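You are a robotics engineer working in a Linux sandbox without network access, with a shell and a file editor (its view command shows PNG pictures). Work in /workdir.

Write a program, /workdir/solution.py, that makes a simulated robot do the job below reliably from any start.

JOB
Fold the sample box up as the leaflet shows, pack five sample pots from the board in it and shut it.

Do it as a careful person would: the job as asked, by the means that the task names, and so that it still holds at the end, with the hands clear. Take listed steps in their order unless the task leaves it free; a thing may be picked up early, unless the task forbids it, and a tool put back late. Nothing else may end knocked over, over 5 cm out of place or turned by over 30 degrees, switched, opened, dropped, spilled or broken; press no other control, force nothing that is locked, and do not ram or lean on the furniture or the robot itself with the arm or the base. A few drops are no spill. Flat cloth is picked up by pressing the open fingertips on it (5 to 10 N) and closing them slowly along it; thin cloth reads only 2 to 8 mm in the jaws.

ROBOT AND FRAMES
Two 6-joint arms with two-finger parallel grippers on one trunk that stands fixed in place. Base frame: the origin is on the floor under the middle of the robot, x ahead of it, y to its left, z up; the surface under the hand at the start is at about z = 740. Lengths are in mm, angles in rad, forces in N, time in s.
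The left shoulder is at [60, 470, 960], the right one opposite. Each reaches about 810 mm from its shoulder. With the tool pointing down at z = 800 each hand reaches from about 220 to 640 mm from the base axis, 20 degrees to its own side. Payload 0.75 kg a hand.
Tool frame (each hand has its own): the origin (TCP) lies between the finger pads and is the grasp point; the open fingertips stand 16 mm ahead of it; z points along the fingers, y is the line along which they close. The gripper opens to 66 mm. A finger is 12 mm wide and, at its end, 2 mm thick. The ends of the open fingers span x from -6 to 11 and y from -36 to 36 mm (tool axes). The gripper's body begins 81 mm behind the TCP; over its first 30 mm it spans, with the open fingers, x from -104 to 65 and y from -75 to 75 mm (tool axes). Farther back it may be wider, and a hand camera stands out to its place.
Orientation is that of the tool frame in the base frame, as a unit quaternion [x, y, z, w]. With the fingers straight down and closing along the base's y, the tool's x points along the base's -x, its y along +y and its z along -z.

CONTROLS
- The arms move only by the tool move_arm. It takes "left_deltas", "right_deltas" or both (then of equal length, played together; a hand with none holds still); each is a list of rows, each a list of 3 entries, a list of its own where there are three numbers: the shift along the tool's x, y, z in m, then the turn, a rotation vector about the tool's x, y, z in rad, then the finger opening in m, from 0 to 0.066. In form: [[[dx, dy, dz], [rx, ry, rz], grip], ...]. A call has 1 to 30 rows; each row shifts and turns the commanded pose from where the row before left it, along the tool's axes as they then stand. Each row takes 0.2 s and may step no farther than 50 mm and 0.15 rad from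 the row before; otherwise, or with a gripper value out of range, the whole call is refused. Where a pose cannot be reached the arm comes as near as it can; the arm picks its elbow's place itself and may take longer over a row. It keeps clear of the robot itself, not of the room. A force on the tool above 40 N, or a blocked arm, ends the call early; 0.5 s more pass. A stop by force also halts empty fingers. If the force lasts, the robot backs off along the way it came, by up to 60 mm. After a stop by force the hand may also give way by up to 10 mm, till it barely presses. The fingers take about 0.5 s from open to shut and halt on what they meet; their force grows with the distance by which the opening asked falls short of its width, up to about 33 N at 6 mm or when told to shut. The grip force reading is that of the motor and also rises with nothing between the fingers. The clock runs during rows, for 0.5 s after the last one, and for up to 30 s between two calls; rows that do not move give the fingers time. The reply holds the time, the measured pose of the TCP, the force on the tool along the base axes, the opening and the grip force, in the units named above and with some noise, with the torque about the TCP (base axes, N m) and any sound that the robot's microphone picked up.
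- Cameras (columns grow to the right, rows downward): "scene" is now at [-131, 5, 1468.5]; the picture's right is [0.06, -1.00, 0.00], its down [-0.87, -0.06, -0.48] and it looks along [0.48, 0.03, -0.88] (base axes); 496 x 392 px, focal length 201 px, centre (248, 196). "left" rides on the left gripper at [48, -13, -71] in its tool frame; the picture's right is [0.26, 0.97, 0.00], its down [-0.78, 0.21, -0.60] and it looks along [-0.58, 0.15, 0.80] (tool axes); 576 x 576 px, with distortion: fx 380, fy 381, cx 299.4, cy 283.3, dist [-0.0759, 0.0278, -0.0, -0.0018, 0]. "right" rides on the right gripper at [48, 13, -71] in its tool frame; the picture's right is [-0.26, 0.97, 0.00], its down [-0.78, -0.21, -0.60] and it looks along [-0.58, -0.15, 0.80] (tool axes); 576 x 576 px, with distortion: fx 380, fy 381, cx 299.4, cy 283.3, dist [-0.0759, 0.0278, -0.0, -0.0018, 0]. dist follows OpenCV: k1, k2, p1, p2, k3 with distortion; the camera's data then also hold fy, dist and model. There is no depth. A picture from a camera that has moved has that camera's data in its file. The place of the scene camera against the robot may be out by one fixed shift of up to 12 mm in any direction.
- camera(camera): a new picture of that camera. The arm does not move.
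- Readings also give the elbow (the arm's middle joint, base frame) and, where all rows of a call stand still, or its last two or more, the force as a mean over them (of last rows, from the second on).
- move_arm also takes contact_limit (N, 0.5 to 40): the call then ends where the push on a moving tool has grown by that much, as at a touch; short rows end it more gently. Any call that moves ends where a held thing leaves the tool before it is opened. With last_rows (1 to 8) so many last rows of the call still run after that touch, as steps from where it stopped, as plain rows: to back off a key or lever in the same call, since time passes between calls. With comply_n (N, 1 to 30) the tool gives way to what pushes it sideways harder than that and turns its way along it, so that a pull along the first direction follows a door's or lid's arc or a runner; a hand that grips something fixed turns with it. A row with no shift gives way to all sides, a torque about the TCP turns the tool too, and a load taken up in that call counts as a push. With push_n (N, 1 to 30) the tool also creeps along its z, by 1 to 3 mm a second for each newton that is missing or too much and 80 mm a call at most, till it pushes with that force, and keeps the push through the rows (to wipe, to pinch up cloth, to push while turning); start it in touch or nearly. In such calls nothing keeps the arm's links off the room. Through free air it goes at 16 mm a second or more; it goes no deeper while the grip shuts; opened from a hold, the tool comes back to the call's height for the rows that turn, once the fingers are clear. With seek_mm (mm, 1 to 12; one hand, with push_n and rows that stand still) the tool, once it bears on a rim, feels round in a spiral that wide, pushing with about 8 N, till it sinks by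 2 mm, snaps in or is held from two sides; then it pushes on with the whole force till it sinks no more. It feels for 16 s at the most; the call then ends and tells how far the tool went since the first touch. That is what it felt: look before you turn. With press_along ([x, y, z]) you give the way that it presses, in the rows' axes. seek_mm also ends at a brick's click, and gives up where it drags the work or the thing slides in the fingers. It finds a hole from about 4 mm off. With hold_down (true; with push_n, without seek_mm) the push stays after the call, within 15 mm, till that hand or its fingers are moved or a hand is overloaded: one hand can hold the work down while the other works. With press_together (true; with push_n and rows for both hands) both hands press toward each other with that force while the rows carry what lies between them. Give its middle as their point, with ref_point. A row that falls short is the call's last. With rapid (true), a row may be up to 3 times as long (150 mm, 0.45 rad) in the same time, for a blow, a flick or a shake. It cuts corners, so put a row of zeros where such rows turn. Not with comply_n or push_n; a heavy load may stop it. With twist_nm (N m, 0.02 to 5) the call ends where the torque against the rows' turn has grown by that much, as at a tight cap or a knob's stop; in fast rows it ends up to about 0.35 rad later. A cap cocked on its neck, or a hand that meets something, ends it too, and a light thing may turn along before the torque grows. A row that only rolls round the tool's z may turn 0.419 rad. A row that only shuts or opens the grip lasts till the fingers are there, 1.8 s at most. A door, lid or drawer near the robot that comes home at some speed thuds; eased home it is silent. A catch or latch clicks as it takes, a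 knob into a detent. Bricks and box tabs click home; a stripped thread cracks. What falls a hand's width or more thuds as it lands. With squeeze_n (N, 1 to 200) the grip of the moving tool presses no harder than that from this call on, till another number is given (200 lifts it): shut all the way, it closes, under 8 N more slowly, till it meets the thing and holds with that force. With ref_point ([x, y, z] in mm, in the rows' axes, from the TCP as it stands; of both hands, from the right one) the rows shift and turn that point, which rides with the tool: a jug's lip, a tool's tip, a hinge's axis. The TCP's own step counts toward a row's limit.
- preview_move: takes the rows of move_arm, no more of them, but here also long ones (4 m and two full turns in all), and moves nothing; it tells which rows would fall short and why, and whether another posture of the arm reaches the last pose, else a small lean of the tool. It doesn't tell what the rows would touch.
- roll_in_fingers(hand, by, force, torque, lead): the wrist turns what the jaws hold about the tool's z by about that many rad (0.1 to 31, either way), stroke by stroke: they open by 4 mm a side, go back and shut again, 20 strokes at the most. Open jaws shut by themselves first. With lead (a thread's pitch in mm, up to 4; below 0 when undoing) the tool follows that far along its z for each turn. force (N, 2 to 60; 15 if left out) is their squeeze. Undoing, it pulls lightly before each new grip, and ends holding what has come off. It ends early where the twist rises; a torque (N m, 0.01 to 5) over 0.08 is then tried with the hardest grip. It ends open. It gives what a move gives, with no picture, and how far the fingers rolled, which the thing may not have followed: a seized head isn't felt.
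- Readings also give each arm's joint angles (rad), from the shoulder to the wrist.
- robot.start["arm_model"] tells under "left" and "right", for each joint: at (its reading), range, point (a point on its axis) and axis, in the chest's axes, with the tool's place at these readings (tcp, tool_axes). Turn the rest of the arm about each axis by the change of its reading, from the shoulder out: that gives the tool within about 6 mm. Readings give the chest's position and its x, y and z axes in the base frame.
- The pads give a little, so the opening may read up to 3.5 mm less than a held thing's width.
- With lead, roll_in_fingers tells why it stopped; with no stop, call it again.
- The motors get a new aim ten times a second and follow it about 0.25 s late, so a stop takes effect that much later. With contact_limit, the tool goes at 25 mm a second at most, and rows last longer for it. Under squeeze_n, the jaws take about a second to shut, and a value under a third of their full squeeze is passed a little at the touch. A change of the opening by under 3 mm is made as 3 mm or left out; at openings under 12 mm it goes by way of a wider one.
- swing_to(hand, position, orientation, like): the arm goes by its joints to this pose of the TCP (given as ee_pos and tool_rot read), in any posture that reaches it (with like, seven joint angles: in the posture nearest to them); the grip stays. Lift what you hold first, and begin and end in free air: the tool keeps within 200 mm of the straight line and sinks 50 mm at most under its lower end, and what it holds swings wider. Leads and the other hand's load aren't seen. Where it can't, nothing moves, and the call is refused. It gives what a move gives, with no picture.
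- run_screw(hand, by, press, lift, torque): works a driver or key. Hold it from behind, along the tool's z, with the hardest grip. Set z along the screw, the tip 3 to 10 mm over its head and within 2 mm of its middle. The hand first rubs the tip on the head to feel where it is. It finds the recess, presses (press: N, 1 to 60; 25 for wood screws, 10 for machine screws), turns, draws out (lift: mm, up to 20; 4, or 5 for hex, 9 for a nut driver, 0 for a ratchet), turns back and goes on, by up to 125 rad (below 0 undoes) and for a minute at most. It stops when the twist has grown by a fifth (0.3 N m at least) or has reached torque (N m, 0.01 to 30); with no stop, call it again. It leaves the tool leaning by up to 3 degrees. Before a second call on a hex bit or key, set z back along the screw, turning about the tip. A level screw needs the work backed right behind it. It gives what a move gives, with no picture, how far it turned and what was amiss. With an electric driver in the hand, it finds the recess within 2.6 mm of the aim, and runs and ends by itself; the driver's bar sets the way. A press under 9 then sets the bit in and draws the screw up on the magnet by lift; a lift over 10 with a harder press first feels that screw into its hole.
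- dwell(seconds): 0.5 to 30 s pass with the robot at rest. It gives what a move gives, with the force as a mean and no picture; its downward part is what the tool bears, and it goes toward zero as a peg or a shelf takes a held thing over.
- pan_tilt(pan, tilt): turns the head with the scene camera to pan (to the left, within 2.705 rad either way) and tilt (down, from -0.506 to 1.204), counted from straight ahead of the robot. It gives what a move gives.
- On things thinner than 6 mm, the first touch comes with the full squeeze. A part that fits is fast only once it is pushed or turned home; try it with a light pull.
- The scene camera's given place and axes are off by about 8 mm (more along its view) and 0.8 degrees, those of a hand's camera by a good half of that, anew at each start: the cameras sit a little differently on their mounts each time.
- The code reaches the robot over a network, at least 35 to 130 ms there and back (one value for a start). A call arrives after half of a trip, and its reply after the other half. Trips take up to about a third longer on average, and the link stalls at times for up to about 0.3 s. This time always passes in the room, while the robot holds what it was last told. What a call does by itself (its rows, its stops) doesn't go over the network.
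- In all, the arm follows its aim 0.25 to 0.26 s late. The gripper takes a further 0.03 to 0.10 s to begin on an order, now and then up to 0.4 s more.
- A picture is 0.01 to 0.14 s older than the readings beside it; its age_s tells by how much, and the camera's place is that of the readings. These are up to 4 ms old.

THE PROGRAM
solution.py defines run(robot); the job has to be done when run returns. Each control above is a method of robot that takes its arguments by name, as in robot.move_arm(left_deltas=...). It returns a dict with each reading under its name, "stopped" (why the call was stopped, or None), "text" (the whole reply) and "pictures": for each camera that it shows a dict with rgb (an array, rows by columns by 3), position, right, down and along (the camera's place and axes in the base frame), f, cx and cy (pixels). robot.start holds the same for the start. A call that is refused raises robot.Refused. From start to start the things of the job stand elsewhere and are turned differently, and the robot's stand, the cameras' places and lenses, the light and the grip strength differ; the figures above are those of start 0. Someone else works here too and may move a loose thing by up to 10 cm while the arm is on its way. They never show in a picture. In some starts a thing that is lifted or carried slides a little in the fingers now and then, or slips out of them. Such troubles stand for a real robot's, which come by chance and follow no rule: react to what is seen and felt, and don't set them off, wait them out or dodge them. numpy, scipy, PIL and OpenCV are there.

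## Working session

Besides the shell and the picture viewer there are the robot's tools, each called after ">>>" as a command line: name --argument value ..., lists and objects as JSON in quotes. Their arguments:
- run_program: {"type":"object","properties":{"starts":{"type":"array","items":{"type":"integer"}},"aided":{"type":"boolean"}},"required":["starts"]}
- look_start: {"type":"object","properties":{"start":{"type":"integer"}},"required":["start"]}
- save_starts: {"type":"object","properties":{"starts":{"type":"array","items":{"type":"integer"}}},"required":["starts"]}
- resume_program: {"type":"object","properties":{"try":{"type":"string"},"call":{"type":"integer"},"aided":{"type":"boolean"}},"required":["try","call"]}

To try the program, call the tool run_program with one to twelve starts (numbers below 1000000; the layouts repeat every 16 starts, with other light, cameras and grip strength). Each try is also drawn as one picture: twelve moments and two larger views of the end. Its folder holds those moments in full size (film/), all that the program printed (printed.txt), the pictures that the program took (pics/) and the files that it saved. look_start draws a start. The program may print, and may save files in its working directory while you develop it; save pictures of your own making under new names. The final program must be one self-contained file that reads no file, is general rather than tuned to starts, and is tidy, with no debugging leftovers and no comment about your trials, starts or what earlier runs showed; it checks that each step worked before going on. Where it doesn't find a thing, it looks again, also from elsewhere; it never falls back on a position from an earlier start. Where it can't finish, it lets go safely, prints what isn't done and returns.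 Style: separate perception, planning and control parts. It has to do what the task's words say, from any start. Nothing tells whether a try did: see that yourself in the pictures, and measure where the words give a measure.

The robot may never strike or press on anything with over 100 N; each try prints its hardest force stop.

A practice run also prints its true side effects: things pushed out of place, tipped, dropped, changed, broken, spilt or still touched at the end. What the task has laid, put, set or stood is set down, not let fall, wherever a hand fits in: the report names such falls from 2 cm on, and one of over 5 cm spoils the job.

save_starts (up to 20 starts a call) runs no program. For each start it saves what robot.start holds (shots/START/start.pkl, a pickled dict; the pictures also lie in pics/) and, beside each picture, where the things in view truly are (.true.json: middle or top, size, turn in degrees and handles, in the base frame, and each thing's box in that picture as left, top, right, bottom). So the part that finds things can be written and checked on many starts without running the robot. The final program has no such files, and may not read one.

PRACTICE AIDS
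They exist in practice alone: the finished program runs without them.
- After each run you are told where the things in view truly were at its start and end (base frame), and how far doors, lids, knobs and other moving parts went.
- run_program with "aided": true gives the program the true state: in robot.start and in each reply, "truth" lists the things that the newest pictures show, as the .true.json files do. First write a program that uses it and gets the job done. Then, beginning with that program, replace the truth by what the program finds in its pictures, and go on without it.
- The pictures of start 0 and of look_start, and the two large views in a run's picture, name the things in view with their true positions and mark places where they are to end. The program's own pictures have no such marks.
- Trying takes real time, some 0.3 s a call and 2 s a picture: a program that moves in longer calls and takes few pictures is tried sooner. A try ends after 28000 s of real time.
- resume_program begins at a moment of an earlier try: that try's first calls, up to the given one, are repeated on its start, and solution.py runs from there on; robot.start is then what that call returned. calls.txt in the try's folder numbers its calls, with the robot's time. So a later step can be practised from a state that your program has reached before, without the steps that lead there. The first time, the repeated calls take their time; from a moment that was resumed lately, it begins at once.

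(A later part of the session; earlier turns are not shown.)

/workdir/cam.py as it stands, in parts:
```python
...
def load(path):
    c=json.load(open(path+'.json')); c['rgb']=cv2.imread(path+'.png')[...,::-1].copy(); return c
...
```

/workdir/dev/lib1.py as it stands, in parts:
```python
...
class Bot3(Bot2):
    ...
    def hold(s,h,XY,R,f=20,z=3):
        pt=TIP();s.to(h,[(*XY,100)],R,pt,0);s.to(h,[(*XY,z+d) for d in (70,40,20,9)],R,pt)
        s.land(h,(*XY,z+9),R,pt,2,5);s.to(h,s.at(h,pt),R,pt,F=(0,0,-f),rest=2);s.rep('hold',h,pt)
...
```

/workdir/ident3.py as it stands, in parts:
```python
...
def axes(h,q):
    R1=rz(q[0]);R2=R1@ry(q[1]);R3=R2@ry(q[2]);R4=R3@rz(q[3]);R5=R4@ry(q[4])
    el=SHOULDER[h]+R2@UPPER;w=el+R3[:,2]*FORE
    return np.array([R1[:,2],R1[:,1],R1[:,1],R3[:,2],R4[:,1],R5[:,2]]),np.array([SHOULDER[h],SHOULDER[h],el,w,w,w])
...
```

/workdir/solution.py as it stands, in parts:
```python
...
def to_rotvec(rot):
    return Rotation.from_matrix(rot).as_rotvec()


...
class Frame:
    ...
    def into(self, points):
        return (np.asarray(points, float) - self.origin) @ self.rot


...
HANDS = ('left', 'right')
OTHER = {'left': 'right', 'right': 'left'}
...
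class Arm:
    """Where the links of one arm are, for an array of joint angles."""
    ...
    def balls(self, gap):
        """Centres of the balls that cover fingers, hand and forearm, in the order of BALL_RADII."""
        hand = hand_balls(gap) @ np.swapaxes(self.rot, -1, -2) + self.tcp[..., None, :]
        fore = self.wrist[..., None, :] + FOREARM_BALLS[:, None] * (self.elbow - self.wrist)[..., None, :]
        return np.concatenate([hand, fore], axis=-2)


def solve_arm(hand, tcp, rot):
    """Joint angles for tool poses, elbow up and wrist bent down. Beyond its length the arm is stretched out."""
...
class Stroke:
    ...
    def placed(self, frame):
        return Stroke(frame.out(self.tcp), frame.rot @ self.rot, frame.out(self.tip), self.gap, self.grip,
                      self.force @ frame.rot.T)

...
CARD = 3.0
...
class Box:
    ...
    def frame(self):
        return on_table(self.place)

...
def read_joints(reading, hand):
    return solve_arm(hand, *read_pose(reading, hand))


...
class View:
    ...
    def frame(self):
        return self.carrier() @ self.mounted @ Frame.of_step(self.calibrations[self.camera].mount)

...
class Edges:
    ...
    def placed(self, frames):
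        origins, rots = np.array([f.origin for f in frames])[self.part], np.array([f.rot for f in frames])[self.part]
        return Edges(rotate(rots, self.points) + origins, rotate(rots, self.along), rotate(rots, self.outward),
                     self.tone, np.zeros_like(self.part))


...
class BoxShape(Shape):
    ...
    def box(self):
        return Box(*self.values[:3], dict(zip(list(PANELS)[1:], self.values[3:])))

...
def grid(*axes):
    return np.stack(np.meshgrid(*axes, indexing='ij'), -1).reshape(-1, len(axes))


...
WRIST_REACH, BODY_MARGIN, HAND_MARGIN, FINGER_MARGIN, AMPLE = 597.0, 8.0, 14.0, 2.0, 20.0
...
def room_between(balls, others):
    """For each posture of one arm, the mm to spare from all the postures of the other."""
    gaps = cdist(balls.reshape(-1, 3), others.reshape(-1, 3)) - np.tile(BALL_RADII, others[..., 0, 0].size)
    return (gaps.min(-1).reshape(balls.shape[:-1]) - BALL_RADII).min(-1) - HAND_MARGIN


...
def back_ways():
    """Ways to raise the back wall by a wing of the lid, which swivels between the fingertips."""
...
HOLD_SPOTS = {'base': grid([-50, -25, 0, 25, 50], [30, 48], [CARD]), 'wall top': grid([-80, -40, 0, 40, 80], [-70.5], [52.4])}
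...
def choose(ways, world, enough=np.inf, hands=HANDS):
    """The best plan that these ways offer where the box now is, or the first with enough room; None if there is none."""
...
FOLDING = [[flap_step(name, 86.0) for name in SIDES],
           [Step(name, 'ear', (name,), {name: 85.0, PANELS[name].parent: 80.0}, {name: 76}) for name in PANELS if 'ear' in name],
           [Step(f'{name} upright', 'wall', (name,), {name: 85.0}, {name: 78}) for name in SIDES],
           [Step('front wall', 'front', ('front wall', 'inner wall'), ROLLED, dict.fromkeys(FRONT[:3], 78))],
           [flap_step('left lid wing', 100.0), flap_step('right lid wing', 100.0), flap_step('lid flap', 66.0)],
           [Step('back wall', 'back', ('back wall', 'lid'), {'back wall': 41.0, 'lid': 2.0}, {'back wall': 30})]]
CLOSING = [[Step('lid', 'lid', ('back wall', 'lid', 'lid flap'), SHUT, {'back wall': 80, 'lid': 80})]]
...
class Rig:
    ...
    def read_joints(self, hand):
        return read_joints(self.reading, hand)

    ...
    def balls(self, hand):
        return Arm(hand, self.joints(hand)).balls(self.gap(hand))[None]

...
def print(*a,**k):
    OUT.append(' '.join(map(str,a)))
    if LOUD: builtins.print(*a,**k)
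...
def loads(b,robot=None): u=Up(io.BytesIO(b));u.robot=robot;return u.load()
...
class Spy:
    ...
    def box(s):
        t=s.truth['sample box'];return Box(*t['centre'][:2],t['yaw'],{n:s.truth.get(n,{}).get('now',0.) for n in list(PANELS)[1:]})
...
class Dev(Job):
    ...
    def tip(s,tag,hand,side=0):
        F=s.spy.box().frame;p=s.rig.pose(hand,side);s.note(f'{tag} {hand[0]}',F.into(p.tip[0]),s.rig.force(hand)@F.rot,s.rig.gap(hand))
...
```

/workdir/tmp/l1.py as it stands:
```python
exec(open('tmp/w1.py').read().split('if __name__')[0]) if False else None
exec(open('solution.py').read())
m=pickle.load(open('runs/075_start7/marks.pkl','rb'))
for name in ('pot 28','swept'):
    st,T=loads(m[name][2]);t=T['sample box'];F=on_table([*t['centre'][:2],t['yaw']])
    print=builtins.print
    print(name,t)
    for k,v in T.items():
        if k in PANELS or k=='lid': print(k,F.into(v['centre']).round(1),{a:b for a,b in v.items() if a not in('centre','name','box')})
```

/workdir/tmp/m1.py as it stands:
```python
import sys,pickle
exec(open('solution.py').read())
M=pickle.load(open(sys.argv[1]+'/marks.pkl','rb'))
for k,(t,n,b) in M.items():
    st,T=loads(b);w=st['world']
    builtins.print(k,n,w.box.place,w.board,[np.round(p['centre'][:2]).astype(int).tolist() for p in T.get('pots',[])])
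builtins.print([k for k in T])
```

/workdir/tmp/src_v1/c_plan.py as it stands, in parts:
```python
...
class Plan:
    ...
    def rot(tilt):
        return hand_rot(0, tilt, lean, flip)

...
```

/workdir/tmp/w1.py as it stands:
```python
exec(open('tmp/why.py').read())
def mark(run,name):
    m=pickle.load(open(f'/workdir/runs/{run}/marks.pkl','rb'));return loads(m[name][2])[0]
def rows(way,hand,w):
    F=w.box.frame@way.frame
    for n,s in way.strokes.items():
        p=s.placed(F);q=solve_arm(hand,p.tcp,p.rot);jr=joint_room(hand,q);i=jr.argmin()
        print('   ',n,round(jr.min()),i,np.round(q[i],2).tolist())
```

```bash
cd /workdir; sed -n '421,428p;437,444p;454,461p;474,480p' runs/107_start29/log.txt; cat runs/107_start*/out.txt | grep -c SHORT; ls runs/107_start29; sed -n '421,426p' runs/107_start29/calls.txt | cut -c1-250
```

```text
421 move_arm l [293.7 142.3 853.9] F[-2.  3.  1.] g66.0 16
422 dwell  0
423 camera  0
424 move_arm l [294.3 143.5 784.9] F[ 4. -4. -3.] g66.0 7
425 move_arm l [293.5 144.8 776.4] F[ 0. -1.  2.] g66.0 4
426 move_arm l [306.8 138.9 881.3] F[ 1. -0. -3.] g66.0 12
427 move_arm l [ 366.1  264.5 1033.6] F[-4.  2. -1.] g66.0 10
428 dwell  0
437 move_arm l [281.  401.7 838.2] F[ 0. -0.  2.] g66.0 20
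438 dwell  0
439 camera  0
440 move_arm l [283.7 394.1 770.1] F[-2. -0.  2.] g66.0 7
441 move_arm l [286.  392.3 763.6] F[-2.  1.  3.] g66.0 4
442 move_arm l [280.6 393.3 763.4] F[ 1. -1. -2.] g66.0 2
443 move_arm l [296.3 392.8 853.6] F[-1. -1. -3.] g66.0 12
444 move_arm l [ 367.7  265.  1034.3] F[-4.  3. -2.] g66.0 12
454 move_arm l [259.3 398.8 837.4] F[-1. -0.  1.] g66.0 20
455 dwell  0
456 camera  0
457 move_arm l [262.9 392.5 769.2] F[-2.  1.  1.] g66.0 7
458 move_arm l [262.4 391.8 762.6] F[-3. -1.  1.] g66.0 4
459 move_arm l [259.2 392.5 762.5] F[ 1. -0. -2.] g66.0 2
460 move_arm l [274.7 393.2 852.3] F[ 0. -0. -3.] g66.0 12
461 move_arm l [ 367.1  266.  1033. ] F[-4.  3. -2.] g66.0 13
474 move_arm l [478.8 176.6 873.7] F[-3.  2.  1.] g39.3 24
475 dwell  0
476 camera  0
477 move_arm l [480.2 176.9 812.8] F[ 0. -1.  1.] g39.3 4
478 move_arm l [479.4 176.4 810.9] F[-0. -1.  2.] g0.0 4
479 move_arm l [471.5 176.6 916.2] F[ 1. -1. -3.] g18.2 13
480 move_arm l [ 367.2  265.6 1033.9] F[-4.  2. -2.] g65.7 12
0
calls.txt
film
film.png
log.txt
looks.pkl
marks.pkl
out.txt
pics
printed.txt
solution.py
421 1108.4 s move_arm
422 1109.4 s dwell
423 1109.5 s camera
424 1111.8 s move_arm
425 1113.1 s move_arm
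426 1116.1 s move_arm
```

```bash
cd /workdir; cat > tmp/m3.py <<'E'
import sys,builtins
exec(open('solution.py').read())
for d in sys.argv[1:]:
    M=pickle.load(open(d+'/marks.pkl','rb'))
    L={h:[] for h in HANDS}
    for k,(t,n,b) in M.items():
        st,T=loads(b);r=st['rig']
        for h in HANDS:
            a,b=Arm(h,r.servo[h].aim),Arm(h,r.read_joints(h))
            L[h].append(f'{np.linalg.norm(a.tcp-b.tcp):.0f}/{np.degrees(np.linalg.norm(to_rotvec(a.rot.T@b.rot))):.1f}')
    builtins.print(d[-7:],*[h[0].upper()+' '+' '.join(x for i,x in enumerate(L[h]) if (i==0 or x!=L[h][i-1]) and (float(x.split('/')[0])>2 or float(x.split('/')[1])>.5)) for h in HANDS])
E
python tmp/m3.py runs/107_start*; sed -n '409,421p' runs/107_start29/log.txt; python - <<'E'
import pickle
exec(open('/workdir/solution.py').read())
M=pickle.load(open('/workdir/runs/107_start29/marks.pkl','rb'))
st,T=loads(M["before left lid wing'"][2]);r=st['rig'];np.set_printoptions(precision=3)
builtins.print(r.servo['left'].aim,r.read_joints('left'),r.reading['left_joint angles'] if 'left_joint angles' in r.reading else list(r.reading))
builtins.print(r.reading['text'][:900])
E
```

```text
start17 L 4/0.3 4/0.2 3/0.3 4/0.4 5/0.3 3/0.2 5/0.9 5/1.0 5/0.4 4/0.3 6/0.6 3/0.2 3/0.5 4/0.4 5/0.2 R 3/0.3 3/0.1 5/0.3 5/0.2 3/0.4 4/0.4 3/0.3 3/0.5
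start18 L  R 4/0.4
start19 L 3/0.2 5/0.4 3/0.2 3/0.4 5/0.4 3/0.3 3/0.2 3/0.3 5/0.1 3/0.4 3/0.2 R 4/0.3 5/0.6 3/0.4 4/0.2 3/0.2 4/0.1 4/0.6 4/0.5 3/0.2 3/0.1 3/0.2 3/0.1 4/0.4 3/0.2 3/0.4
start21 L 5/0.7 5/0.5 4/0.4 3/0.8 7/0.5 5/0.7 2/0.7 5/0.5 6/0.8 5/0.8 6/0.6 4/0.5 9/0.5 3/0.4 3/0.2 3/0.3 3/0.5 3/0.3 3/0.1 3/0.3 3/0.4 3/0.3 R 3/0.4 5/0.3 3/0.3 3/0.2 3/0.1 3/0.0 4/0.5 6/0.4 5/0.3 4/0.5 4/0.3 3/0.4
start22 L 5/0.6 3/0.3 5/0.7 3/0.4 5/0.3 3/0.3 4/0.3 3/0.2 3/0.5 6/0.5 4/0.4 5/0.5 4/0.4 5/0.3 3/0.4 4/0.2 3/0.5 5/0.1 6/0.2 6/0.2 3/0.4 4/0.5 R 3/0.3 3/0.4 4/0.3 4/0.2 4/0.3 4/0.4 4/0.3 3/0.3 3/0.2 5/0.4 3/0.3
start23 L 3/0.1 3/0.3 5/0.4 2/0.7 4/0.3 3/0.2 2/0.6 3/0.3 R 3/0.4 3/0.3 3/0.1 3/0.2 3/0.3
start26 L 3/0.1 3/0.3 3/0.2 3/0.2 2/0.7 8/0.9 4/0.4 3/0.3 3/0.4 4/0.5 2/0.6 3/0.7 3/0.8 4/0.2 4/0.7 4/0.3 3/0.2 R 3/0.1 4/0.2 3/0.4 3/0.3 3/0.2 3/0.5 4/0.3 3/0.2
start27 L 4/0.3 3/0.4 4/0.5 2/0.6 3/0.2 3/0.3 3/0.2 3/0.2 3/0.3 4/0.9 4/0.2 3/0.2 R 3/0.2 3/0.3 4/0.3 4/0.2 3/0.1 3/0.3 3/0.2 4/0.2 3/0.4 4/0.2
start28 L 3/0.3 3/0.2 2/0.6 4/0.2 3/0.3 3/0.4 3/0.4 3/0.5 3/1.0 4/0.3 R 4/0.3 4/0.2 3/0.1 4/0.1 3/0.1 3/0.2 4/0.3 5/0.3 3/0.2 3/0.3 3/0.3 4/0.3 3/0.3
start29 L 2/0.6 3/0.1 4/0.5 5/0.3 19/3.5 16/3.6 17/3.7 R 3/0.4 3/0.3 3/0.4
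start30 L 4/0.6 5/0.2 3/0.4 5/0.5 4/0.4 3/0.3 4/0.4 3/0.3 4/0.2 4/0.2 5/0.1 4/0.3 3/0.2 3/0.7 4/0.2 4/0.4 5/0.6 5/0.4 3/0.5 5/0.7 3/0.4 6/0.5 3/0.4 5/0.4 R 4/0.4 3/0.3 6/0.5 6/0.3 4/0.2 5/0.2 3/0.2 3/0.5
start31 L 8/0.5 3/0.7 3/0.3 3/0.2 3/0.3 3/0.2 2/0.6 3/0.3 4/0.3 3/0.3 3/0.2 5/0.1 3/0.4 4/0.1 3/0.4 5/0.2 5/0.3 3/0.2 3/0.3 3/0.6 4/0.5 3/0.4 3/0.3 3/0.4 R 4/0.2 5/0.3 5/0.2 4/0.1 6/0.2 3/0.1 3/0.2 3/0.3 3/0.4 4/0.2 4/0.6 4/0.3 3/0.2 5/0.3 5/0.4 5/0.5 3/0.3
409 move_arm l [292.8 115.6 896.4] F[ 0. -1. -2.] g18.5 12
410 move_arm l [ 424.9  313.7 1007.6] F[ 4. -1.  1.] g66.0 29
411 move_arm l [ 427.2  353.7 1018.4] F[3. 0. 1.] g66.0 5
412 dwell  0
413 camera  0
414 move_arm l [ 388.4  279.1 1018.8] F[-3.  2. -2.] g66.0 29
415 move_arm l [ 368.2  265.1 1032.6] F[-4.  2. -2.] g66.0 13
416 dwell  0
417 camera  0
418 move_arm l [ 321.8  206.2 1010.8] F[ 2. -2.  1.] g66.0 25
419 dwell  0
420 camera  0
421 move_arm l [293.7 142.3 853.9] F[-2.  3.  1.] g66.0 16
[-0.952 -0.255  2.219  0.497  0.635 -2.797] [-0.935 -0.304  2.221  0.485  0.617 -2.786] [0.934, -0.305, 0.0, 2.224, -0.483, 0.614, 2.784]
time: 1102.9
left_ee_pos: [321.7, 206.2, 1010.7]
left_tool_rot: [-0.653, 0.673, -0.333, 0.1]
left_ft_force: [2.0, -2.0, 0.8]
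left_mean force: [2.3, -2.91, 0.45]
left_torque: [0.06, 0.1, 0.06]
left_finger_gap: 66.0
left_grip_force: 0.1
left_joint angles: [0.934, -0.305, 0.0, 2.224, -0.483, 0.614, 2.784]
left_elbow: [40.0, 497.0, 1264.0]
right_ee_pos: [260.6, -463.2, 1041.3]
right_tool_rot: [0.005, 1.0, 0.021, 0.007]
right_ft_force: [-0.2, 0.2, 0.5]
right_mean force: [0.2, -0.15, -0.18]
right_torque: [0.01, -0.03, 0.01]
right_finger_gap: 0.0
right_grip_force: 24.4
right_joint angles: [-0.007, -0.536, 0.0, 2.131, 0.042, 1.532, 0.0]
right_elbow: [-42.0, -469.1, 1248.1]
chest position: [0.1, -0.0, 960.1]
chest axes: [[1.0, 0.0, 0.0], [0.0, 1.0, 0.0], [0.0, 0.0, 1.0]]
head pan, tilt: [0.244, 1.138]
```

```bash
cd /workdir; grep -B1 swing_to runs/107_start26/calls.txt | head -20; grep -c move_arm runs/107_start26/calls.txt; grep -B1 -A1 swing_to runs/107_start26/log.txt | head -24; for s in 17 23 27 19 26 22 28; do echo "## $s"; grep -B7 -E "TROUBLE" runs/107_start$s/out.txt | grep -v "^   fit" | cut -c1-170; done
```

```text
1 0.8 s swing_to
2 5.4 s move_arm
3 6.2 s swing_to
--
325 863.9 s move_arm
326 864.7 s swing_to
327 870.9 s move_arm
328 871.8 s swing_to
--
365 976.6 s move_arm
366 977.4 s swing_to
367 983.9 s move_arm
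368 984.8 s swing_to
--
443 1188.4 s move_arm
444 1189.2 s swing_to
--
446 1196.5 s move_arm
447 1197.4 s swing_to
--
463
1 swing_to  0
2 move_arm l [ 214.3  597.9 1040.3] F[3. 2. 1.] g66.0 20
3 swing_to  0
4 move_arm r [ 261.5 -469.8 1040.9] F[3. 1. 1.] g66.0 8
--
325 move_arm r [298.1 138.5 833.1] F[ 3.  7. -2.] g18.2 12
326 swing_to  0
327 move_arm r [ 261.4 -472.7 1039.8] F[4. 0. 1.] g18.2 28
328 swing_to  0
329 move_arm l [ 366.6  229.8 1001.4] F[-5.  4. -2.] g66.0 14
--
365 move_arm r [306.9 141.8 843.9] F[ 3.  8. -3.] g18.2 13
366 swing_to  0
367 move_arm r [ 259.4 -474.7 1039.7] F[2. 0. 0.] g18.2 30
368 swing_to  0
369 move_arm l [ 368.3  227.6 1001. ] F[-4.  4. -1.] g66.0 15
--
443 move_arm r [304.5 167.5 825.1] F[ 2.  3. -2.] g0.0 6
444 swing_to  0
445 move_arm r [ 261.5 -473.9 1040.2] F[ 2. -0.  1.] g0.0 30
446 move_arm r [ 260.  -474.4 1039.7] F[2. 0. 2.] g0.0 1
447 swing_to  0
448 move_arm l [ 361.5  227.9 1001.7] F[-4.  4. -1.] g65.5 13
--
## 17
   rock -2.1 -10.0 -414.0 28.0 | 416,132,-138 IW:7 LFE:100
   rock -2.1 -8.0 -414.0 26.9 | 416,132,-138 WT:15 IW:39
   rock -6.1 -7.4 -414.0 27.4 | 416,132,-138 IW:51
      266 dwell  0
      267 move_arm l [323.9 252.  761.1] F[ 2. -5.  5.] g60.8 11
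      268 move_arm l [309.2 270.4 778. ] F[ 1. -1.  1.] g65.8 30
   STOP 268 move_arm stopped in row 21 (left hand): the force on the tool passed its limit at 55 N (the reading
   TROUBLE the left hand was stopped: stopped in row 21 (left hand): the force on the tool passed its limit at 55 N (the readings are from after the stop); the commanded 
--
   the pot is not 39.8 | 336,104,-32 
   the pot has sl 39.8 | 336,104,-32 
   stands [ 0.4 -1.4  0. ] | 336,104,-32 
== pot'' call 515 t 1355 336,104,-32 
  carry left [270. -26. 740.] [396. 100. 743.] 16 lean 12.0
   pot [-0.3  0.9  0. ] | 336,104,-32 
   the pot is not 0.0 | 336,104,-32 
   TROUBLE the pot is not between the fingers | 336,104,-32 
## 23
   stood | 340,192,127 FW:68 WT:20 IW:10 LS:84 LFE:86
   the inner wall 2.2 | 340,192,127 FW:38 WT:4 IW:-2 LFE:83
   the inner wall 2.2 | 340,192,127 FW:36 WT:81 IW:12
      237 move_arm l [437.1 241.4 800.9] F[-6.  1.  1.] g64.6 17
      238 move_arm l [412.4 218.8 812.3] F[ 4.  3. 11.] g21.1 30
      239 move_arm l [405.5 212.6 808.3] F[-2.  2.  2.] g35.1 16
   STOP 239 move_arm stopped in row 11 (left hand): the force on the tool passed its limit at 51 N (the reading
   TROUBLE the left hand was stopped: stopped in row 11 (left hand): the force on the tool passed its limit at 51 N (the readings are from after the stop); the commanded 
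## 27
== before right front ear call 165 t 427 393,137,-114 
   the ear has no 2.2 | 393,128,-116 RS:88 RFE:52
   the ear has no 2.0 | 402,125,-122 RFE:100
   the ear has no 2.8 | 407,127,-123 RS:78 RFE:140
   seen 83.7 | 411,124,-122 RFE:82
   TROUBLE the right front ear may not have stayed | 411,124,-122 
--
   rock -2.5 -7.0 -459.0 25.1 | 455,114,-139 WT:36 IW:16 LFE:100
   STOP 284 move_arm stopped in row 18 (left hand): the held thing left the tool; the commanded pose is now the
   rock -8.0 -5.3 -459.0 29.4 | 455,114,-139 WT:44 LFE:98
      287 dwell  0
      288 move_arm l [365.7 239.6 760.7] F[ 4. -4.  5.] g58.8 11
      289 move_arm l [357.  242.3 782. ] F[-0.  0.  1.] g65.8 30
   STOP 289 move_arm stopped in row 20 (left hand): the force on the tool passed its limit at 57 N (the reading
   TROUBLE the left hand was stopped: stopped in row 20 (left hand): the force on the tool passed its limit at 57 N (the readings are from after the stop); the commanded 
--
  plan front wall left 4 6.25
== before front wall' call 318 t 803 448,120,-139 LS:88
   seat 0.9 | 449,122,-139 
      329 move_arm l [363.2 249.  759.2] F[ 3. -2. 14.] g65.5 2
      330 move_arm l [365.1 249.9 758.5] F[ 0.  1. 12.] g66.1 3
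      331 move_arm l [353.7 248.7 781.3] F[-3.  2.  5.] g65.8 30
   STOP 331 move_arm stopped in row 21 (left hand): the force on the tool passed its limit at 44 N (the reading
   TROUBLE the left hand was stopped: stopped in row 21 (left hand): the force on the tool passed its limit at 44 N (the readings are from after the stop); the commanded 
--
   the wall is no 2.0 | 444,113,-138 LS:80
   station [ 459.4  109.  -138.4] | 428,114,-133 LS:88
   the wall is no 2.0 | 428,112,-132 LS:81
   TROUBLE the front wall cannot be reached | 457,111,-138 LS:88
--
  plan front wall left 4 6.25
== before front wall'' call 379 t 957 457,111,-138 
   seat 0.7 | 458,112,-138 
      390 move_arm l [369.6 238.7 759.1] F[ 2.  0. 14.] g65.8 2
      391 move_arm l [371.5 240.  758.8] F[-0.  1. 12.] g66.1 3
      392 move_arm l [360.9 238.4 781.8] F[-2.  3.  6.] g65.8 30
   STOP 392 move_arm stopped in row 22 (left hand): the force on the tool passed its limit at 40 N (the reading
   TROUBLE the left hand was stopped: stopped in row 22 (left hand): the force on the tool passed its limit at 40 N (the readings are from after the stop); the commanded 
## 19
  plan front wall left 3 6.25
== before front wall call 230 t 598 459,105,-135 LS:88
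   seat 0.7 | 460,107,-135 
      242 move_arm l [369.  228.  761.5] F[-2.  2. 12.] g66.0 3
      243 move_arm l [370.9 226.6 760.6] F[-4.  4. 13.] g60.2 6
      244 move_arm l [377.7 211.2 785.3] F[ 2. -2.  6.] g53.2 18
   STOP 244 move_arm stopped in row 18 (left hand): the force on the tool passed its limit at 40 N (the reading
   TROUBLE the left hand was stopped: stopped in row 18 (left hand): the force on the tool passed its limit at 40 N (the readings are from after the stop); the commanded 
--
   rock -1.9 -8.4 -471.0 24.0 | 460,102,-136 WT:3 IW:7 LFE:101
   rock -3.5 -7.6 -471.0 24.8 | 460,102,-136 WT:19 IW:37
   rock -8.0 -6.0 -471.0 26.4 | 460,102,-136 IW:50
      286 dwell  0
      287 move_arm l [366.  220.3 763.2] F[ 5. -5.  4.] g58.8 11
      288 move_arm l [363.6 239.8 781.6] F[-3.  4.  7.] g65.6 30
   STOP 288 move_arm stopped in row 21 (left hand): the force on the tool passed its limit at 58 N (the reading
   TROUBLE the left hand was stopped: stopped in row 21 (left hand): the force on the tool passed its limit at 58 N (the readings are from after the stop); the commanded 
--
  plan front wall left 2 6.25
== before front wall'' call 317 t 836 455,104,-135 LS:88
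   seat 0.9 | 457,106,-135 
      327 move_arm l [364.2 228.2 762.2] F[ 3. -1. 12.] g65.4 2
      328 move_arm l [365.1 227.9 761.2] F[-1.  1. 11.] g66.0 3
      329 move_arm l [358.9 244.7 781.7] F[-8.  7. 13.] g65.8 30
   STOP 329 move_arm stopped in row 20 (left hand): the force on the tool passed its limit at 57 N (the reading
   TROUBLE the left hand was stopped: stopped in row 20 (left hand): the force on the tool passed its limit at 57 N (the readings are from after the stop); the commanded 
--
  plan front wall left -1 6.25
== before front wall''' call 347 t 920 452,100,-135 
   seat 1.0 | 453,101,-135 
      358 move_arm l [360.3 223.8 761.9] F[ 2. -1. 15.] g65.6 2
      359 move_arm l [361.3 223.3 761.1] F[-2.  3. 16.] g65.8 3
      360 move_arm l [354.8 239.7 781.7] F[-4.  3.  7.] g66.0 30
   STOP 360 move_arm stopped in row 21 (left hand): the force on the tool passed its limit at 46 N (the reading
   TROUBLE the left hand was stopped: stopped in row 21 (left hand): the force on the tool passed its limit at 46 N (the readings are from after the stop); the commanded 
--
   the wall is no 1.8 | 451,98,-135 RS:79
   station [ 456.5  113.  -134.8] | 469,112,-140 RS:87
   the wall is no 1.8 | 467,111,-140 RS:80
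   TROUBLE the front wall cannot be reached | 455,113,-135 RS:87
## 26
  plan right side right 13 5.95
== before right side call 50 t 126 298,85,-30 
   seat 0.0 | 298,85,-30 
   rock 0.1 -4.5 25.0 26.5 | 297,85,-30 RS:45
   rock -0.7 -7.3 25.0 23.5 | 294,88,-30 RS:64
   the flap is no 5.2 | 290,88,-29 RS:45
   TROUBLE the flap is not between the fingers | 290,88,-29 
--
   rock 1.7 -5.0 -80.0 22.4 | 330,220,161 WT:32 IW:14
   rock -3.1 -4.7 -80.0 24.9 | 330,220,161 WT:44
   stood | 330,220,161 FW:68 WT:33 IW:5
   the inner wall 3.8 | 330,220,161 FW:36 WT:11 IW:-3
   the inner wall 2.2 | 331,220,161 FW:38 WT:88 IW:2
   rolled | 331,219,161 RFE:93 FW:91 WT:99 IW:45 LS:92 LFE:93
   the inner wall 13.2 | 331,219,161 RS:89 RFE:90 WT:71 IW:102 LFE:90
   TROUBLE the inner wall has not come down | 331,219,161 
--
  plan front wall left 9 2.25
== before front wall' call 312 t 812 328,218,161 
      321 move_arm l [356.3 360.5 810.5] F[ 3. -0.  2.] g66.0 4
      322 move_arm l [339.  291.1 807.2] F[ 1.  3. 12.] g21.8 30
      323 move_arm l [337.2 278.7 806.3] F[0. 1. 2.] g35.0 17
   STOP 323 move_arm stopped in row 10 (left hand): the force on the tool passed its limit at 44 N (the reading
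   TROUBLE the left hand was stopped: stopped in row 10 (left hand): the force on the tool passed its limit at 44 N (the readings are from after the stop); the commanded 
--
  plan front wall left 5 2.25
== before front wall'' call 350 t 933 327,217,166 LS:85
   STOP 360 move_arm stopped in row 30 (left hand): the held thing left the tool; the commanded pose is now the
   rolled | 327,218,166 RFE:89 FW:88 WT:69 IW:74 LS:87
   the inner wall 24.5 | 326,218,166 WT:46 IW:111
   TROUBLE the inner wall has not come down | 326,218,166 
--
   the wall is no 2.0 | 332,221,167 LS:80
  plan front wall left 4 4.0
== before front wall''' call 403 t 1078 333,221,152 LS:85
   TROUBLE the box is not where it was | 333,221,152 
## 22
== before right front ear call 113 t 290 394,337,-66 
   the ear has no 2.2 | 400,334,-70 RS:88 RFE:50
   the ear has no 2.0 | 412,338,-76 RFE:99
   the ear has no 5.8 | 415,341,-76 RS:72 RFE:138
   seen 83.1 | 421,343,-76 RFE:81
   TROUBLE the right front ear may not have stayed | 421,343,-76 
--
   the flap has l 2.0 | 517,571,133 LF:116
   seen 60.9 | 516,571,133 LF:67
== lid flap call 354 t 930 516,571,133 
  plan right lid wing left 12 3.2
== before right lid wing call 354 t 930 516,571,133 
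   TROUBLE the left hand does not press where it should | 516,571,133 
## 28
```

```bash
cd /workdir; cat > tmp/m4.py <<'E'
import sys,builtins
exec(open('solution.py').read())
np.set_printoptions(precision=2)
d,mk,stroke=sys.argv[1:4]
M=pickle.load(open(d+'/marks.pkl','rb'))
st,T=loads(M[mk][2]);w=st['world']
step=[s for s in sum(FOLDING+CLOSING,[]) if s.name==mk[7:].strip("'")][0]
p=choose([x for x in step.ways if x not in st['spent']],w,AMPLE-5)
builtins.print(p.hand,p.merit,p.way.cost)
F=w.box.frame@p.way.frame
s=sum([p.way.strokes[k] for k in stroke.split('+')[1:]],p.way.strokes[stroke.split('+')[0]]).placed(F)
q=solve_arm(p.hand,s.tcp,s.rot)
hj=solve_arm(OTHER[p.hand],p.hold.tcp,p.hold.rot)
hb=Arm(OTHER[p.hand],hj).balls(0.)
b=Arm(p.hand,q).balls(s.gap)
rb=room_between(b,hb)
a=Arm(p.hand,q)
for i in range(int(sys.argv[4]),int(sys.argv[5]),2):
    J=np.r_[np.cross(a.axes[i],a.tcp[i]-a.pivots[i]).T/1000,a.axes[i].T]
    builtins.print(i+1,s.tcp[i].round(),q[i],round(rb[i]),'wrist',a.wrist[i].round(),'gain',np.linalg.norm(np.linalg.inv(J.T)[:3],axis=0).round(1))
E
python tmp/m4.py runs/107_start27 "before front wall" stand 12 30;  python tmp/m4.py runs/107_start23 "before front wall" rear+roll 30 46; sed -n 516,524p runs/107_start17/log.txt;  sed -n 355,364p runs/107_start22/log.txt
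```

```text
left 3.9479933734646053 6.25
13 [374. 232. 785.] [-0.39  0.43  2.38 -2.07  0.6   0.96] 100 wrist [316. 364. 923.] gain [3.6 4.  3.7 6.7 2.2 6.4]
15 [375. 230. 800.] [-0.4   0.38  2.38 -2.    0.58  0.87] 96 wrist [317. 362. 938.] gain [3.6 4.  3.7 7.  2.1 6.8]
17 [379. 226. 814.] [-0.41  0.34  2.36 -1.92  0.55  0.77] 91 wrist [321. 358. 953.] gain [3.5 3.9 3.7 7.3 2.  7.3]
19 [384. 220. 828.] [-0.42  0.3   2.34 -1.84  0.53  0.67] 86 wrist [326. 352. 966.] gain [3.4 3.9 3.8 7.5 1.9 7.6]
21 [390. 213. 840.] [-0.43  0.28  2.3  -1.76  0.51  0.56] 81 wrist [332. 345. 978.] gain [3.3 3.8 3.8 7.6 1.9 7.8]
23 [397. 204. 850.] [-0.45  0.27  2.26 -1.68  0.49  0.45] 69 wrist [339. 336. 988.] gain [3.2 3.7 3.8 7.6 1.9 8. ]
25 [406. 193. 857.] [-0.46  0.27  2.21 -1.6   0.48  0.35] 57 wrist [348. 326. 996.] gain [3.1 3.6 3.9 7.5 1.9 8. ]
27 [416. 182. 863.] [-0.48  0.29  2.15 -1.54  0.47  0.27] 45 wrist [ 358.  314. 1001.] gain [3.  3.5 4.  7.4 1.9 8. ]
29 [426. 171. 866.] [-0.5   0.31  2.09 -1.48  0.46  0.19] 33 wrist [ 368.  303. 1004.] gain [2.9 3.5 4.1 7.3 1.9 7.9]
left 2.056660756244149 2.25
31 [404. 220. 804.] [-0.52  0.55  1.7  -0.27  1.01  0.55] 47 wrist [443. 250. 998.] gain [2.3 3.3 4.8 0.6 3.3 2.3]
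33 [402. 219. 802.] [-0.58  0.52  1.74 -0.14  0.93  0.42] 31 wrist [ 421.  233. 1001.] gain [2.3 3.3 4.7 0.4 3.3 2.3]
35 [400. 217. 800.] [-0.62  0.51  1.77 -0.06  0.89  0.35] 22 wrist [409. 224. 999.] gain [2.3 3.3 4.7 0.2 3.3 2.3]
37 [398. 215. 797.] [-0.62  0.51  1.77 -0.07  0.87  0.34] 18 wrist [406. 222. 996.] gain [2.3 3.3 4.7 0.2 3.3 2.3]
39 [396. 214. 791.] [-0.64  0.52  1.78 -0.03  0.85  0.3 ] 11 wrist [400. 217. 991.] gain [2.4 3.3 4.6 0.1 3.3 2.3]
41 [395. 213. 783.] [-0.67  0.53  1.8   0.05  0.8   0.22] 4 wrist [390. 209. 983.] gain [2.4 3.3 4.6 0.2 3.3 2.4]
43 [395. 213. 776.] [-0.67  0.54  1.8   0.05  0.79  0.22] 4 wrist [390. 209. 975.] gain [2.4 3.3 4.6 0.2 3.3 2.4]
45 [395. 213. 768.] [-0.67  0.56  1.8   0.05  0.77  0.22] 5 wrist [390. 209. 968.] gain [2.4 3.3 4.6 0.2 3.3 2.4]
516 move_arm r [ 261.3 -471.9 1037.8] F[ 3. -0.  2.] g48.8 22
517 move_arm l [385.6 102.7 906.5] F[-4.  3. -0.] g66.0 29
518 move_arm l [268.7 -23.9 844.8] F[-2.  5.  1.] g66.0 7
519 dwell  0
520 camera  0
521 move_arm l [267.9 -22.8 766.3] F[ 1. -0.  2.] g66.0 4
522 move_arm l [267.5 -20.9 762.3] F[-2.  4.  1.] g0.0 5
523 move_arm l [273.3 -12.5 843. ] F[ 1. -1. -3.] g17.8 12
524 move_arm l [ 348.3  217.9 1039.9] F[-0.  1. -3.] g66.0 15
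355 move_arm l [315.4 542.  853.2] F[1. 1. 1.] g66.1 29
356 move_arm l [280.7 527.  835.5] F[1. 0. 2.] g66.1 7
357 dwell  0
358 camera  0
359 move_arm l [283.2 520.8 766.8] F[-3. -1.  1.] g66.1 7
360 move_arm l [284.4 520.6 760.2] F[-1.  0.  5.] g66.1 4
361 move_arm l [284.2 520.5 760.2] F[2. 0. 2.] g65.9 2
362 move_arm l [289.6 531.  846.2] F[ 0. -0. -3.] g66.1 12
363 move_arm l [ 442.7  452.7 1005.6] F[-6.  1. -2.] g66.1 11
364 dwell  0
```

```bash
cd /workdir; for d in runs/10[3-7]_start*; do awk -v d=$d '/plan front wall/{pl=$4" "$5" "$6; getline; p=$(NF-0); for(i=1;i<=NF;i++) if($i ~ /^[0-9]+,-?[0-9]+,-?[0-9]+$/) p=$i; on=1; next} on&&/TROUBLE/{print substr(d,6), pl, p, "FAIL", substr($0,12,90); on=0} on&&/^== front wall/{print substr(d,6),pl,p,"ok"; on=0}' $d/out.txt; done
```

```text
104_start0 left 5 0.0 325,224,154 ok
104_start3 left 3 6.25 460,101,-137 FAIL the edge has slipped off the finger | 461,101,-137 LFE:83
104_start3 left 3 6.25 458,98,-137 FAIL the edge has slipped off the finger | 457,95,-137 WT:12 IW:2 LFE:83
104_start3 left 1 2.25 455,88,-161 ok
104_start4 left 9 0.0 310,220,164 FAIL the left hand was stopped: stopped in row 3 (left hand): the force on the tool passed its 
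104_start4 left 13 2.25 321,205,159 FAIL the edge has slipped off the finger | 322,206,159 
104_start4 left 12 2.25 319,204,159 ok
104_start6 left 8 2.25 332,210,142 ok
104_start8 left 3 0.0 316,222,154 FAIL the inner wall has not come down | 317,224,154 
104_start8 left -1 2.25 340,223,144 ok
104_start9 left 1 4.0 377,186,121 ok
107_start17 left 3 6.25 414,130,-137 FAIL the left hand was stopped: stopped in row 21 (left hand): the force on the tool passed its
107_start17 left 0 0.0 345,221,143 ok
107_start19 left 3 6.25 459,105,-135 FAIL the left hand was stopped: stopped in row 18 (left hand): the force on the tool passed its
107_start19 left 2 6.25 458,100,-135 FAIL the left hand was stopped: stopped in row 21 (left hand): the force on the tool passed its
107_start19 left 2 6.25 455,104,-135 FAIL the left hand was stopped: stopped in row 20 (left hand): the force on the tool passed its
107_start19 left -1 6.25 452,100,-135 FAIL the left hand was stopped: stopped in row 21 (left hand): the force on the tool passed its
107_start19 left 1 2.25 340,188,115 ok
107_start21 left -1 6.25 443,102,-149 ok
107_start22 left 2 2.25 336,207,133 ok
107_start23 left 2 2.25 340,192,127 FAIL the left hand was stopped: stopped in row 11 (left hand): the force on the tool passed its
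107_start23 left 3 2.25 340,191,127 ok
107_start26 left 10 0.0 329,219,161 FAIL the inner wall has not come down | 331,219,161 
107_start26 left 9 2.25 328,218,161 FAIL the left hand was stopped: stopped in row 10 (left hand): the force on the tool passed its
107_start26 left 5 2.25 327,217,166 FAIL the inner wall has not come down | 326,218,166 
107_start26 left 4 4.0 333,221,152 FAIL the box is not where it was | 333,221,152 
107_start26 left 4 4.0 333,221,152 ok
107_start27 left 4 6.25 453,111,-139 FAIL the left hand was stopped: stopped in row 20 (left hand): the force on the tool passed its
107_start27 left 4 6.25 448,120,-139 FAIL the left hand was stopped: stopped in row 21 (left hand): the force on the tool passed its
107_start27 left 4 6.25 457,111,-138 FAIL the left hand was stopped: stopped in row 22 (left hand): the force on the tool passed its
107_start27 left 3 6.25 453,106,-137 ok
107_start28 left 6 0.0 328,219,149 ok
107_start29 left -2 2.25 331,201,119 ok
107_start30 left -2 4.0 348,169,116 ok
107_start31 left 5 0.0 335,219,151 ok
```

```bash
cd /workdir; grep -A14 "the pot is not between" runs/107_start17/out.txt | cut -c1-150; python tmp/m1.py runs/107_start17 | tail -12 | head -9 | cut -c1-200; python tmp/m4.py runs/107_start27 "before front wall" stand 0 13; cat runs/107_start17/printed.txt | head; cat dev/l1.py
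```

```text
   TROUBLE the pot is not between the fingers | 336,104,-32 
   fit 526 l 54 0.72 [ 1.1  0.6 -0.2] LF:+14 LLW:+9
   found | 336,104,-32 
   fit 529 l 54 0.74 [ 1.5  0.3 -0.1] LF:+14 LLW:+9
   stock 3 2 | 336,104,-32 
== before pots' call 535 t 1402 336,104,-32 
  carry right [ 231. -101.  740.] [270. -25. 740.] 15 lean 12.0
   pot [-1.4  5.5  0. ] | 336,104,-32 
   the pot is not 40.2 | 336,104,-32 
   the pot has sl 40.2 | 336,104,-32 
   stands [-1.4  3.2  0. ] | 336,104,-32 
== pot''' call 546 t 1425 336,104,-32 
  carry left [269. -22. 740.] [396. 100. 743.] 16 lean 12.0
   pot [-0.4 -0.6  0. ] | 336,104,-32 
   the pot is not 39.0 | 336,104,-32 
before pots' 535 [ 337.5  104.3 -392.1] [ 329.2 -198.8  145.2] [[309, 161], [339, 105], [229, -97], [363, -222], [314, -292]]
pot''' 546 [ 337.5  104.3 -392.1] [ 329.2 -198.8  145.2] [[309, 161], [339, 105], [267, -23], [363, -222], [314, -292]]
pot'''' 562 [ 336.2  104.1 -392. ] [ 329.2 -198.8  145.2] [[309, 161], [339, 105], [395, 105], [363, -222], [314, -292]]
pot''''' 574 [ 336.2  104.1 -392. ] [ 329.2 -198.8  145.2] [[309, 161], [339, 105], [395, 105], [270, -26], [314, -292]]
pot'''''' 589 [ 337.1  102.8 -391.6] [ 329.2 -198.8  145.2] [[309, 161], [339, 105], [395, 105], [281, 113], [314, -292]]
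pot''''''' 601 [ 337.1  102.8 -391.6] [ 329.2 -198.8  145.2] [[309, 161], [339, 105], [395, 105], [281, 113], [270, -23]]
pot'''''''' 616 [ 335.9  105.1 -391.4] [ 329.2 -198.8  145.2] [[309, 161], [339, 105], [395, 105], [281, 113], [365, 57]]
before pots'' 622 [ 339.3  105.6 -391.9] [ 329.2 -198.8  145.2] [[309, 161], [339, 105], [395, 105], [281, 113], [365, 57]]
pots 622 [ 339.3  105.6 -391.9] [ 329.2 -198.8  145.2] [[309, 161], [339, 105], [395, 105], [281, 113], [365, 57]]
left 3.9479933734646053 6.25
1 [372. 234. 764.] [-0.54  0.52  1.94 -0.34  0.72 -0.97] 79 wrist [395. 271. 959.] gain [2.6 3.3 4.3 1.3 3.2 2.9]
3 [369. 238. 769.] [-0.5   0.44  2.12 -0.65  0.5  -0.61] 90 wrist [366. 305. 957.] gain [2.9 3.5 4.  3.9 3.  5.2]
5 [365. 242. 774.] [-0.44  0.4   2.27 -1.29  0.4   0.1 ] 99 wrist [338. 338. 947.] gain [3.2 3.7 3.8 8.9 1.8 9.5]
7 [360. 248. 777.] [-0.38  0.41  2.4  -1.93  0.53  0.83] 111 wrist [312. 368. 928.] gain [3.7 4.1 3.7 7.9 1.9 7.7]
9 [362. 246. 778.] [-0.36  0.44  2.44 -2.11  0.64  1.05] 113 wrist [304. 378. 916.] gain [3.8 4.2 3.7 6.5 2.3 6.1]
11 [369. 237. 778.] [-0.38  0.46  2.4  -2.1   0.63  1.02] 105 wrist [311. 369. 916.] gain [3.7 4.  3.7 6.5 2.3 6.1]
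13 [374. 232. 785.] [-0.39  0.43  2.38 -2.07  0.6   0.96] 100 wrist [316. 364. 923.] gain [3.6 4.  3.7 6.7 2.2 6.4]
15 done 2 troubles [] 1709s
MOST_TROUBLES=4
class Lab(Dev):
    first=True
    def fold_lid(s,plan,step):
        if not Lab.first: return Dev.fold_lid(s,plan,step)
        Lab.first=False
        rig, back, front = s.rig, plan.hand, plan.partner.hand
        tucking = s.begin(plan.partner)
        s.reach(back, s.placed(plan)['descend'])
        s.confirm(back)
        sweeping = s.placed(plan)
        rig.move(front, tucking['descend'])
        rig.move(back, sweeping['descend'] + sweeping['sweep'])
        s.note('swept');rig.wait(6)
        rig.move(front, tucking['around'][:8]);rig.move(back, sweeping['leave']);rig.wait(3);s.note('left')
def run(robot):
    j=Lab(robot);j.troubles=0
    try: j.fold(CLOSING);j.stand_clear()
    except Exception: fail()
    finally: j.save()
```

```bash
cd /workdir; for s in 17 19 22 23 26 27 28 30; do echo "## $s"; grep -B1 -A14 "== before lid call" runs/107_start$s/out.txt | grep -E "plan|fit .* 0 0|swept|take|push|tuck|slip|press|STOP" | sed -E 's/ +fit [0-9]+/fit/; s/(LF|LLW|RLW|IW|WT):[+-][0-9]+//g' | cut -c1-80 | tr -s ' ' | tr '\n' ';'; echo; done
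```

```text
## 17
 plan lid left 20 0.0;fit r 0 0.66 [0.2 5.1 0.4] FW:+7 ;fit l 0 0.83 [-0. -1.3 0.6] ; swept | 339,108,-32 RBE:90 BW:90 LID:50 LBE:90; take [ 0.3 8.1 -2.4] | 339,107,-32 LID:64 LF:67; push [-0.9 -9.5 2.5] | 339,107,-32 LID:70 LF:108; tuck [0.5 1.8 2.4] | 339,107,-32 LID:75; STOP 636 move_arm stopped in row 4 (right hand): the held thing left the tool; slip [ 0.8 7.3 -2.4] | 339,107,-32 LID:83 LF:96; press [0.1 1.5 2.5] | 339,107,-32 LID:90 LF:90;
## 19
 plan lid left 15 0.0;fit r 0 0.63 [3.3 0.8 0.2] ;fit l 0 0.71 [ 4.4 -2.7 0.1] ; swept | 357,134,-18 RBE:90 BW:91 LID:50 LBE:90; take [ 2.8 9.3 -1.1] | 358,133,-18 LID:65 LF:68; push [ -3.2 -11.5 1.6] | 358,133,-18 LID:72 LF:116; tuck [ 3.3 9.3 -0.5] | 358,133,-18 LID:77 LF:111; STOP 711 move_arm stopped in row 4 (right hand): the held thing left the tool; slip [ 2. 7.7 -1.2] | 358,133,-18 LID:82 LF:96; press [ 0.5 -0.3 3.4] | 358,133,-18 LID:90 LF:90;
## 22
 plan lid left 19 0.0;fit r 0 0.65 [-1.4 -4.4 0. ] ;fit l 0 0.80 [-1.5 -3.1 0. ] ; swept | 318,149,3 RBE:90 BW:90 LID:58 LBE:90; take [5.2 6.6 0. ] | 318,148,3 LID:64 LF:67; push [ -4.4 -10.2 1.8] | 319,149,3 BW:88 LID:72 LF:105; tuck [4.7 5. 0.6] | 319,149,3 LID:79 LF:100; slip [ 3.1 7.5 -0.6] | 318,148,3 LF:96; press [ 0.2 -0.3 3.3] | 318,148,3 LID:90 LF:89;
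## 23
 plan lid left 18 0.0;fit r 0 0.68 [-4.3 -1. 0.1] ;fit l 0 0.52 [-6.6 0.8 0. ] ; swept | 325,143,3 RBE:110 BW:91 LID:50 LBE:111; take [ 5.4 7.6 -0.3] | 326,142,3 RBE:108 LID:63 LF:74 LBE:108; push [ -5.9 -10.5 1.1] | 326,142,3 RBE:104 LID:70 LF:116 LBE:104; tuck [4.8 7.1 0. ] | 326,142,3 RBE:102 LID:77 LF:113 LBE:102; STOP 557 move_arm stopped in row 3 (right hand): the held thing left the tool; slip [4.6 7.2 0.1] | 326,141,3 RBE:93 LID:80 LF:97 LBE:93; press [1. 1.5 2.2] | 326,141,3 LID:90 LF:90;
## 26
 plan lid left 12 0.0;fit r 0 0.50 [-9.9 3.3 -0.2] ;fit l 0 0.80 [-6.8 -1.9 -0.6] ; swept | 330,91,-34 RBE:90 IW:98 BW:91 LID:50 LF:52 LBE:90; take [ 0.6 7. -1.7] | 330,90,-34 LID:65 LF:66; push [ 0.1 -10.3 1. ] | 330,90,-34 LID:72 LF:112; tuck [-0.4 0.6 3.4] | 330,90,-34 LID:77 LF:107; STOP 725 move_arm stopped in row 3 (right hand): the held thing left the tool; slip [-0.2 6.7 -2.6] | 330,89,-34 LID:83 LF:96; press [0.6 0.6 2.9] | 330,89,-34 LID:91 LF:89;
## 27
 plan lid left 17 0.0;fit r 0 0.46 [ 3.9 -2.1 -0.4] ;fit l 0 0.78 [ 5.7 -7.4 -0.3] ; swept | 318,135,-3 RBE:105 BW:91 LID:50 LBE:105; take [ 4.8 8. -0.4] | 319,134,-3 RBE:104 LID:64 LF:73 LBE:104; push [ -5.2 -10.2 1.9] | 319,133,-3 LID:68 LF:121; tuck [ 5.6 6.9 -0.7] | 319,133,-3 RBE:102 LID:75 LF:117 LBE:102; STOP 752 move_arm stopped in row 5 (right hand): the held thing left the tool; slip [ 4.8 8.1 -1.5] | 319,133,-3 RBE:92 LID:82 LF:96 LBE:92; press [-0.7 -0.5 3.6] | 319,132,-3 LID:90 LF:90;
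## 28
 plan lid left 20 0.0;fit r 0 0.47 [-4.1 5.8 0.3] ;fit l 0 0.77 [-5.5 2.4 -0.3] ; swept | 340,135,-17 RBE:90 BW:90 LID:62 LBE:90; take [ 2.2 7.4 -1.3] | 340,135,-17 LID:66 LF:64; push [ -3.2 -10.3 1.5] | 340,135,-17 BW:85 LID:75 LF:107; tuck [2.5 5.7 0. ] | 340,135,-17 BW:87 LID:81 LF:102; slip [ 2.4 8.2 -0.9] | 339,131,-17 BW:89 LF:95; press [0.4 1. 1.9] | 339,131,-17 LID:91 LF:90;
## 30
 plan lid left 17 3.0;fit r 0 0.69 [1.2 4.3 0.7] ;fit l 0 0.63 [-0.1 0.4 0.4] ; swept | 377,111,19 RBE:90 BW:90 LID:61 LF:57; take [7.5 5. 0.2] | 377,111,19 LID:65 LF:63; push [-7.9 -6.7 2.9] | 379,113,20 BW:87 LID:73 LF:87; tuck [ 1.5 -1.1 13.2] | 379,113,20 LID:77; STOP 589 move_arm stopped in row 4 (right hand): the held thing left the tool; slip [7.2 6.6 4.9] | 375,106,19 BW:90 LID:73 LF:83; press [-3.7 -2.2 16.3] | 376,108,20 LID:82 LF:58 LBE:90;
```

```bash
cd /workdir; cp -r src tmp/src_v13; cat > tmp/m5.py <<'E'
import sys,builtins,glob
exec(open('solution.py').read())
np.set_printoptions(precision=1)
for d in sorted(glob.glob('runs/107_start*')):
    M=pickle.load(open(d+'/marks.pkl','rb'))
    if 'before back wall' not in M: continue
    st,T=loads(M['before back wall'][2]);w=st['world']
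    out=[]
    for ys in ([-45],[-35],[-22],[-8]):
        HOLD_SPOTS['base']=grid([-70,-45,-20,0,20,45,70],ys,[CARD])
        ways=[replace(x,held_on=('base',)) for x in back_ways()]
        p=choose(ways,w)
        out.append('none' if not p else f'{p.hand[0]} {p.merit:.0f} {w.box.frame.into(p.hold.tip[0])[:2]} l{np.degrees(np.arccos(-p.hold.rot[0,2,2])):.0f}')
    builtins.print(d[-7:],w.box.place,out)
E
python tmp/m5.py
```

```text
start17 [ 339.   105.1 -391.9] ['none', 'none', 'l 3 [ 45. -22.] l15', 'l 15 [45. -8.] l15']
start19 [ 359.   131.1 -379. ] ['none', 'none', 'none', 'l 1 [-20.  -8.] l28']
start21 [391.8 108.9   1. ] ['none', 'none', 'none', 'none']
start22 [ 326.4  150.3 -356.6] ['none', 'none', 'none', 'l 1 [-0. -8.] l28']
start23 [ 374.5  147.4 -381.4] ['none', 'none', 'none', 'none']
start26 [323.1  94.3 -33.5] ['none', 'none', 'l 1 [ 45. -22.] l15', 'l 20 [45. -8.] l15']
start27 [ 302.   159.5 -363.2] ['none', 'none', 'none', 'l 3 [20. -8.] l28']
start28 [396.6 239.9  26.6] ['none', 'none', 'none', 'none']
start30 [ 377.1  111.  -396.6] ['none', 'none', 'l 2 [ 45. -22.] l15', 'l 1 [20. -8.] l28']
start31 [349.1 127.6 -31.7] ['none', 'none', 'l 3 [ 45. -22.] l15', 'l 1 [20. -8.] l28']
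```

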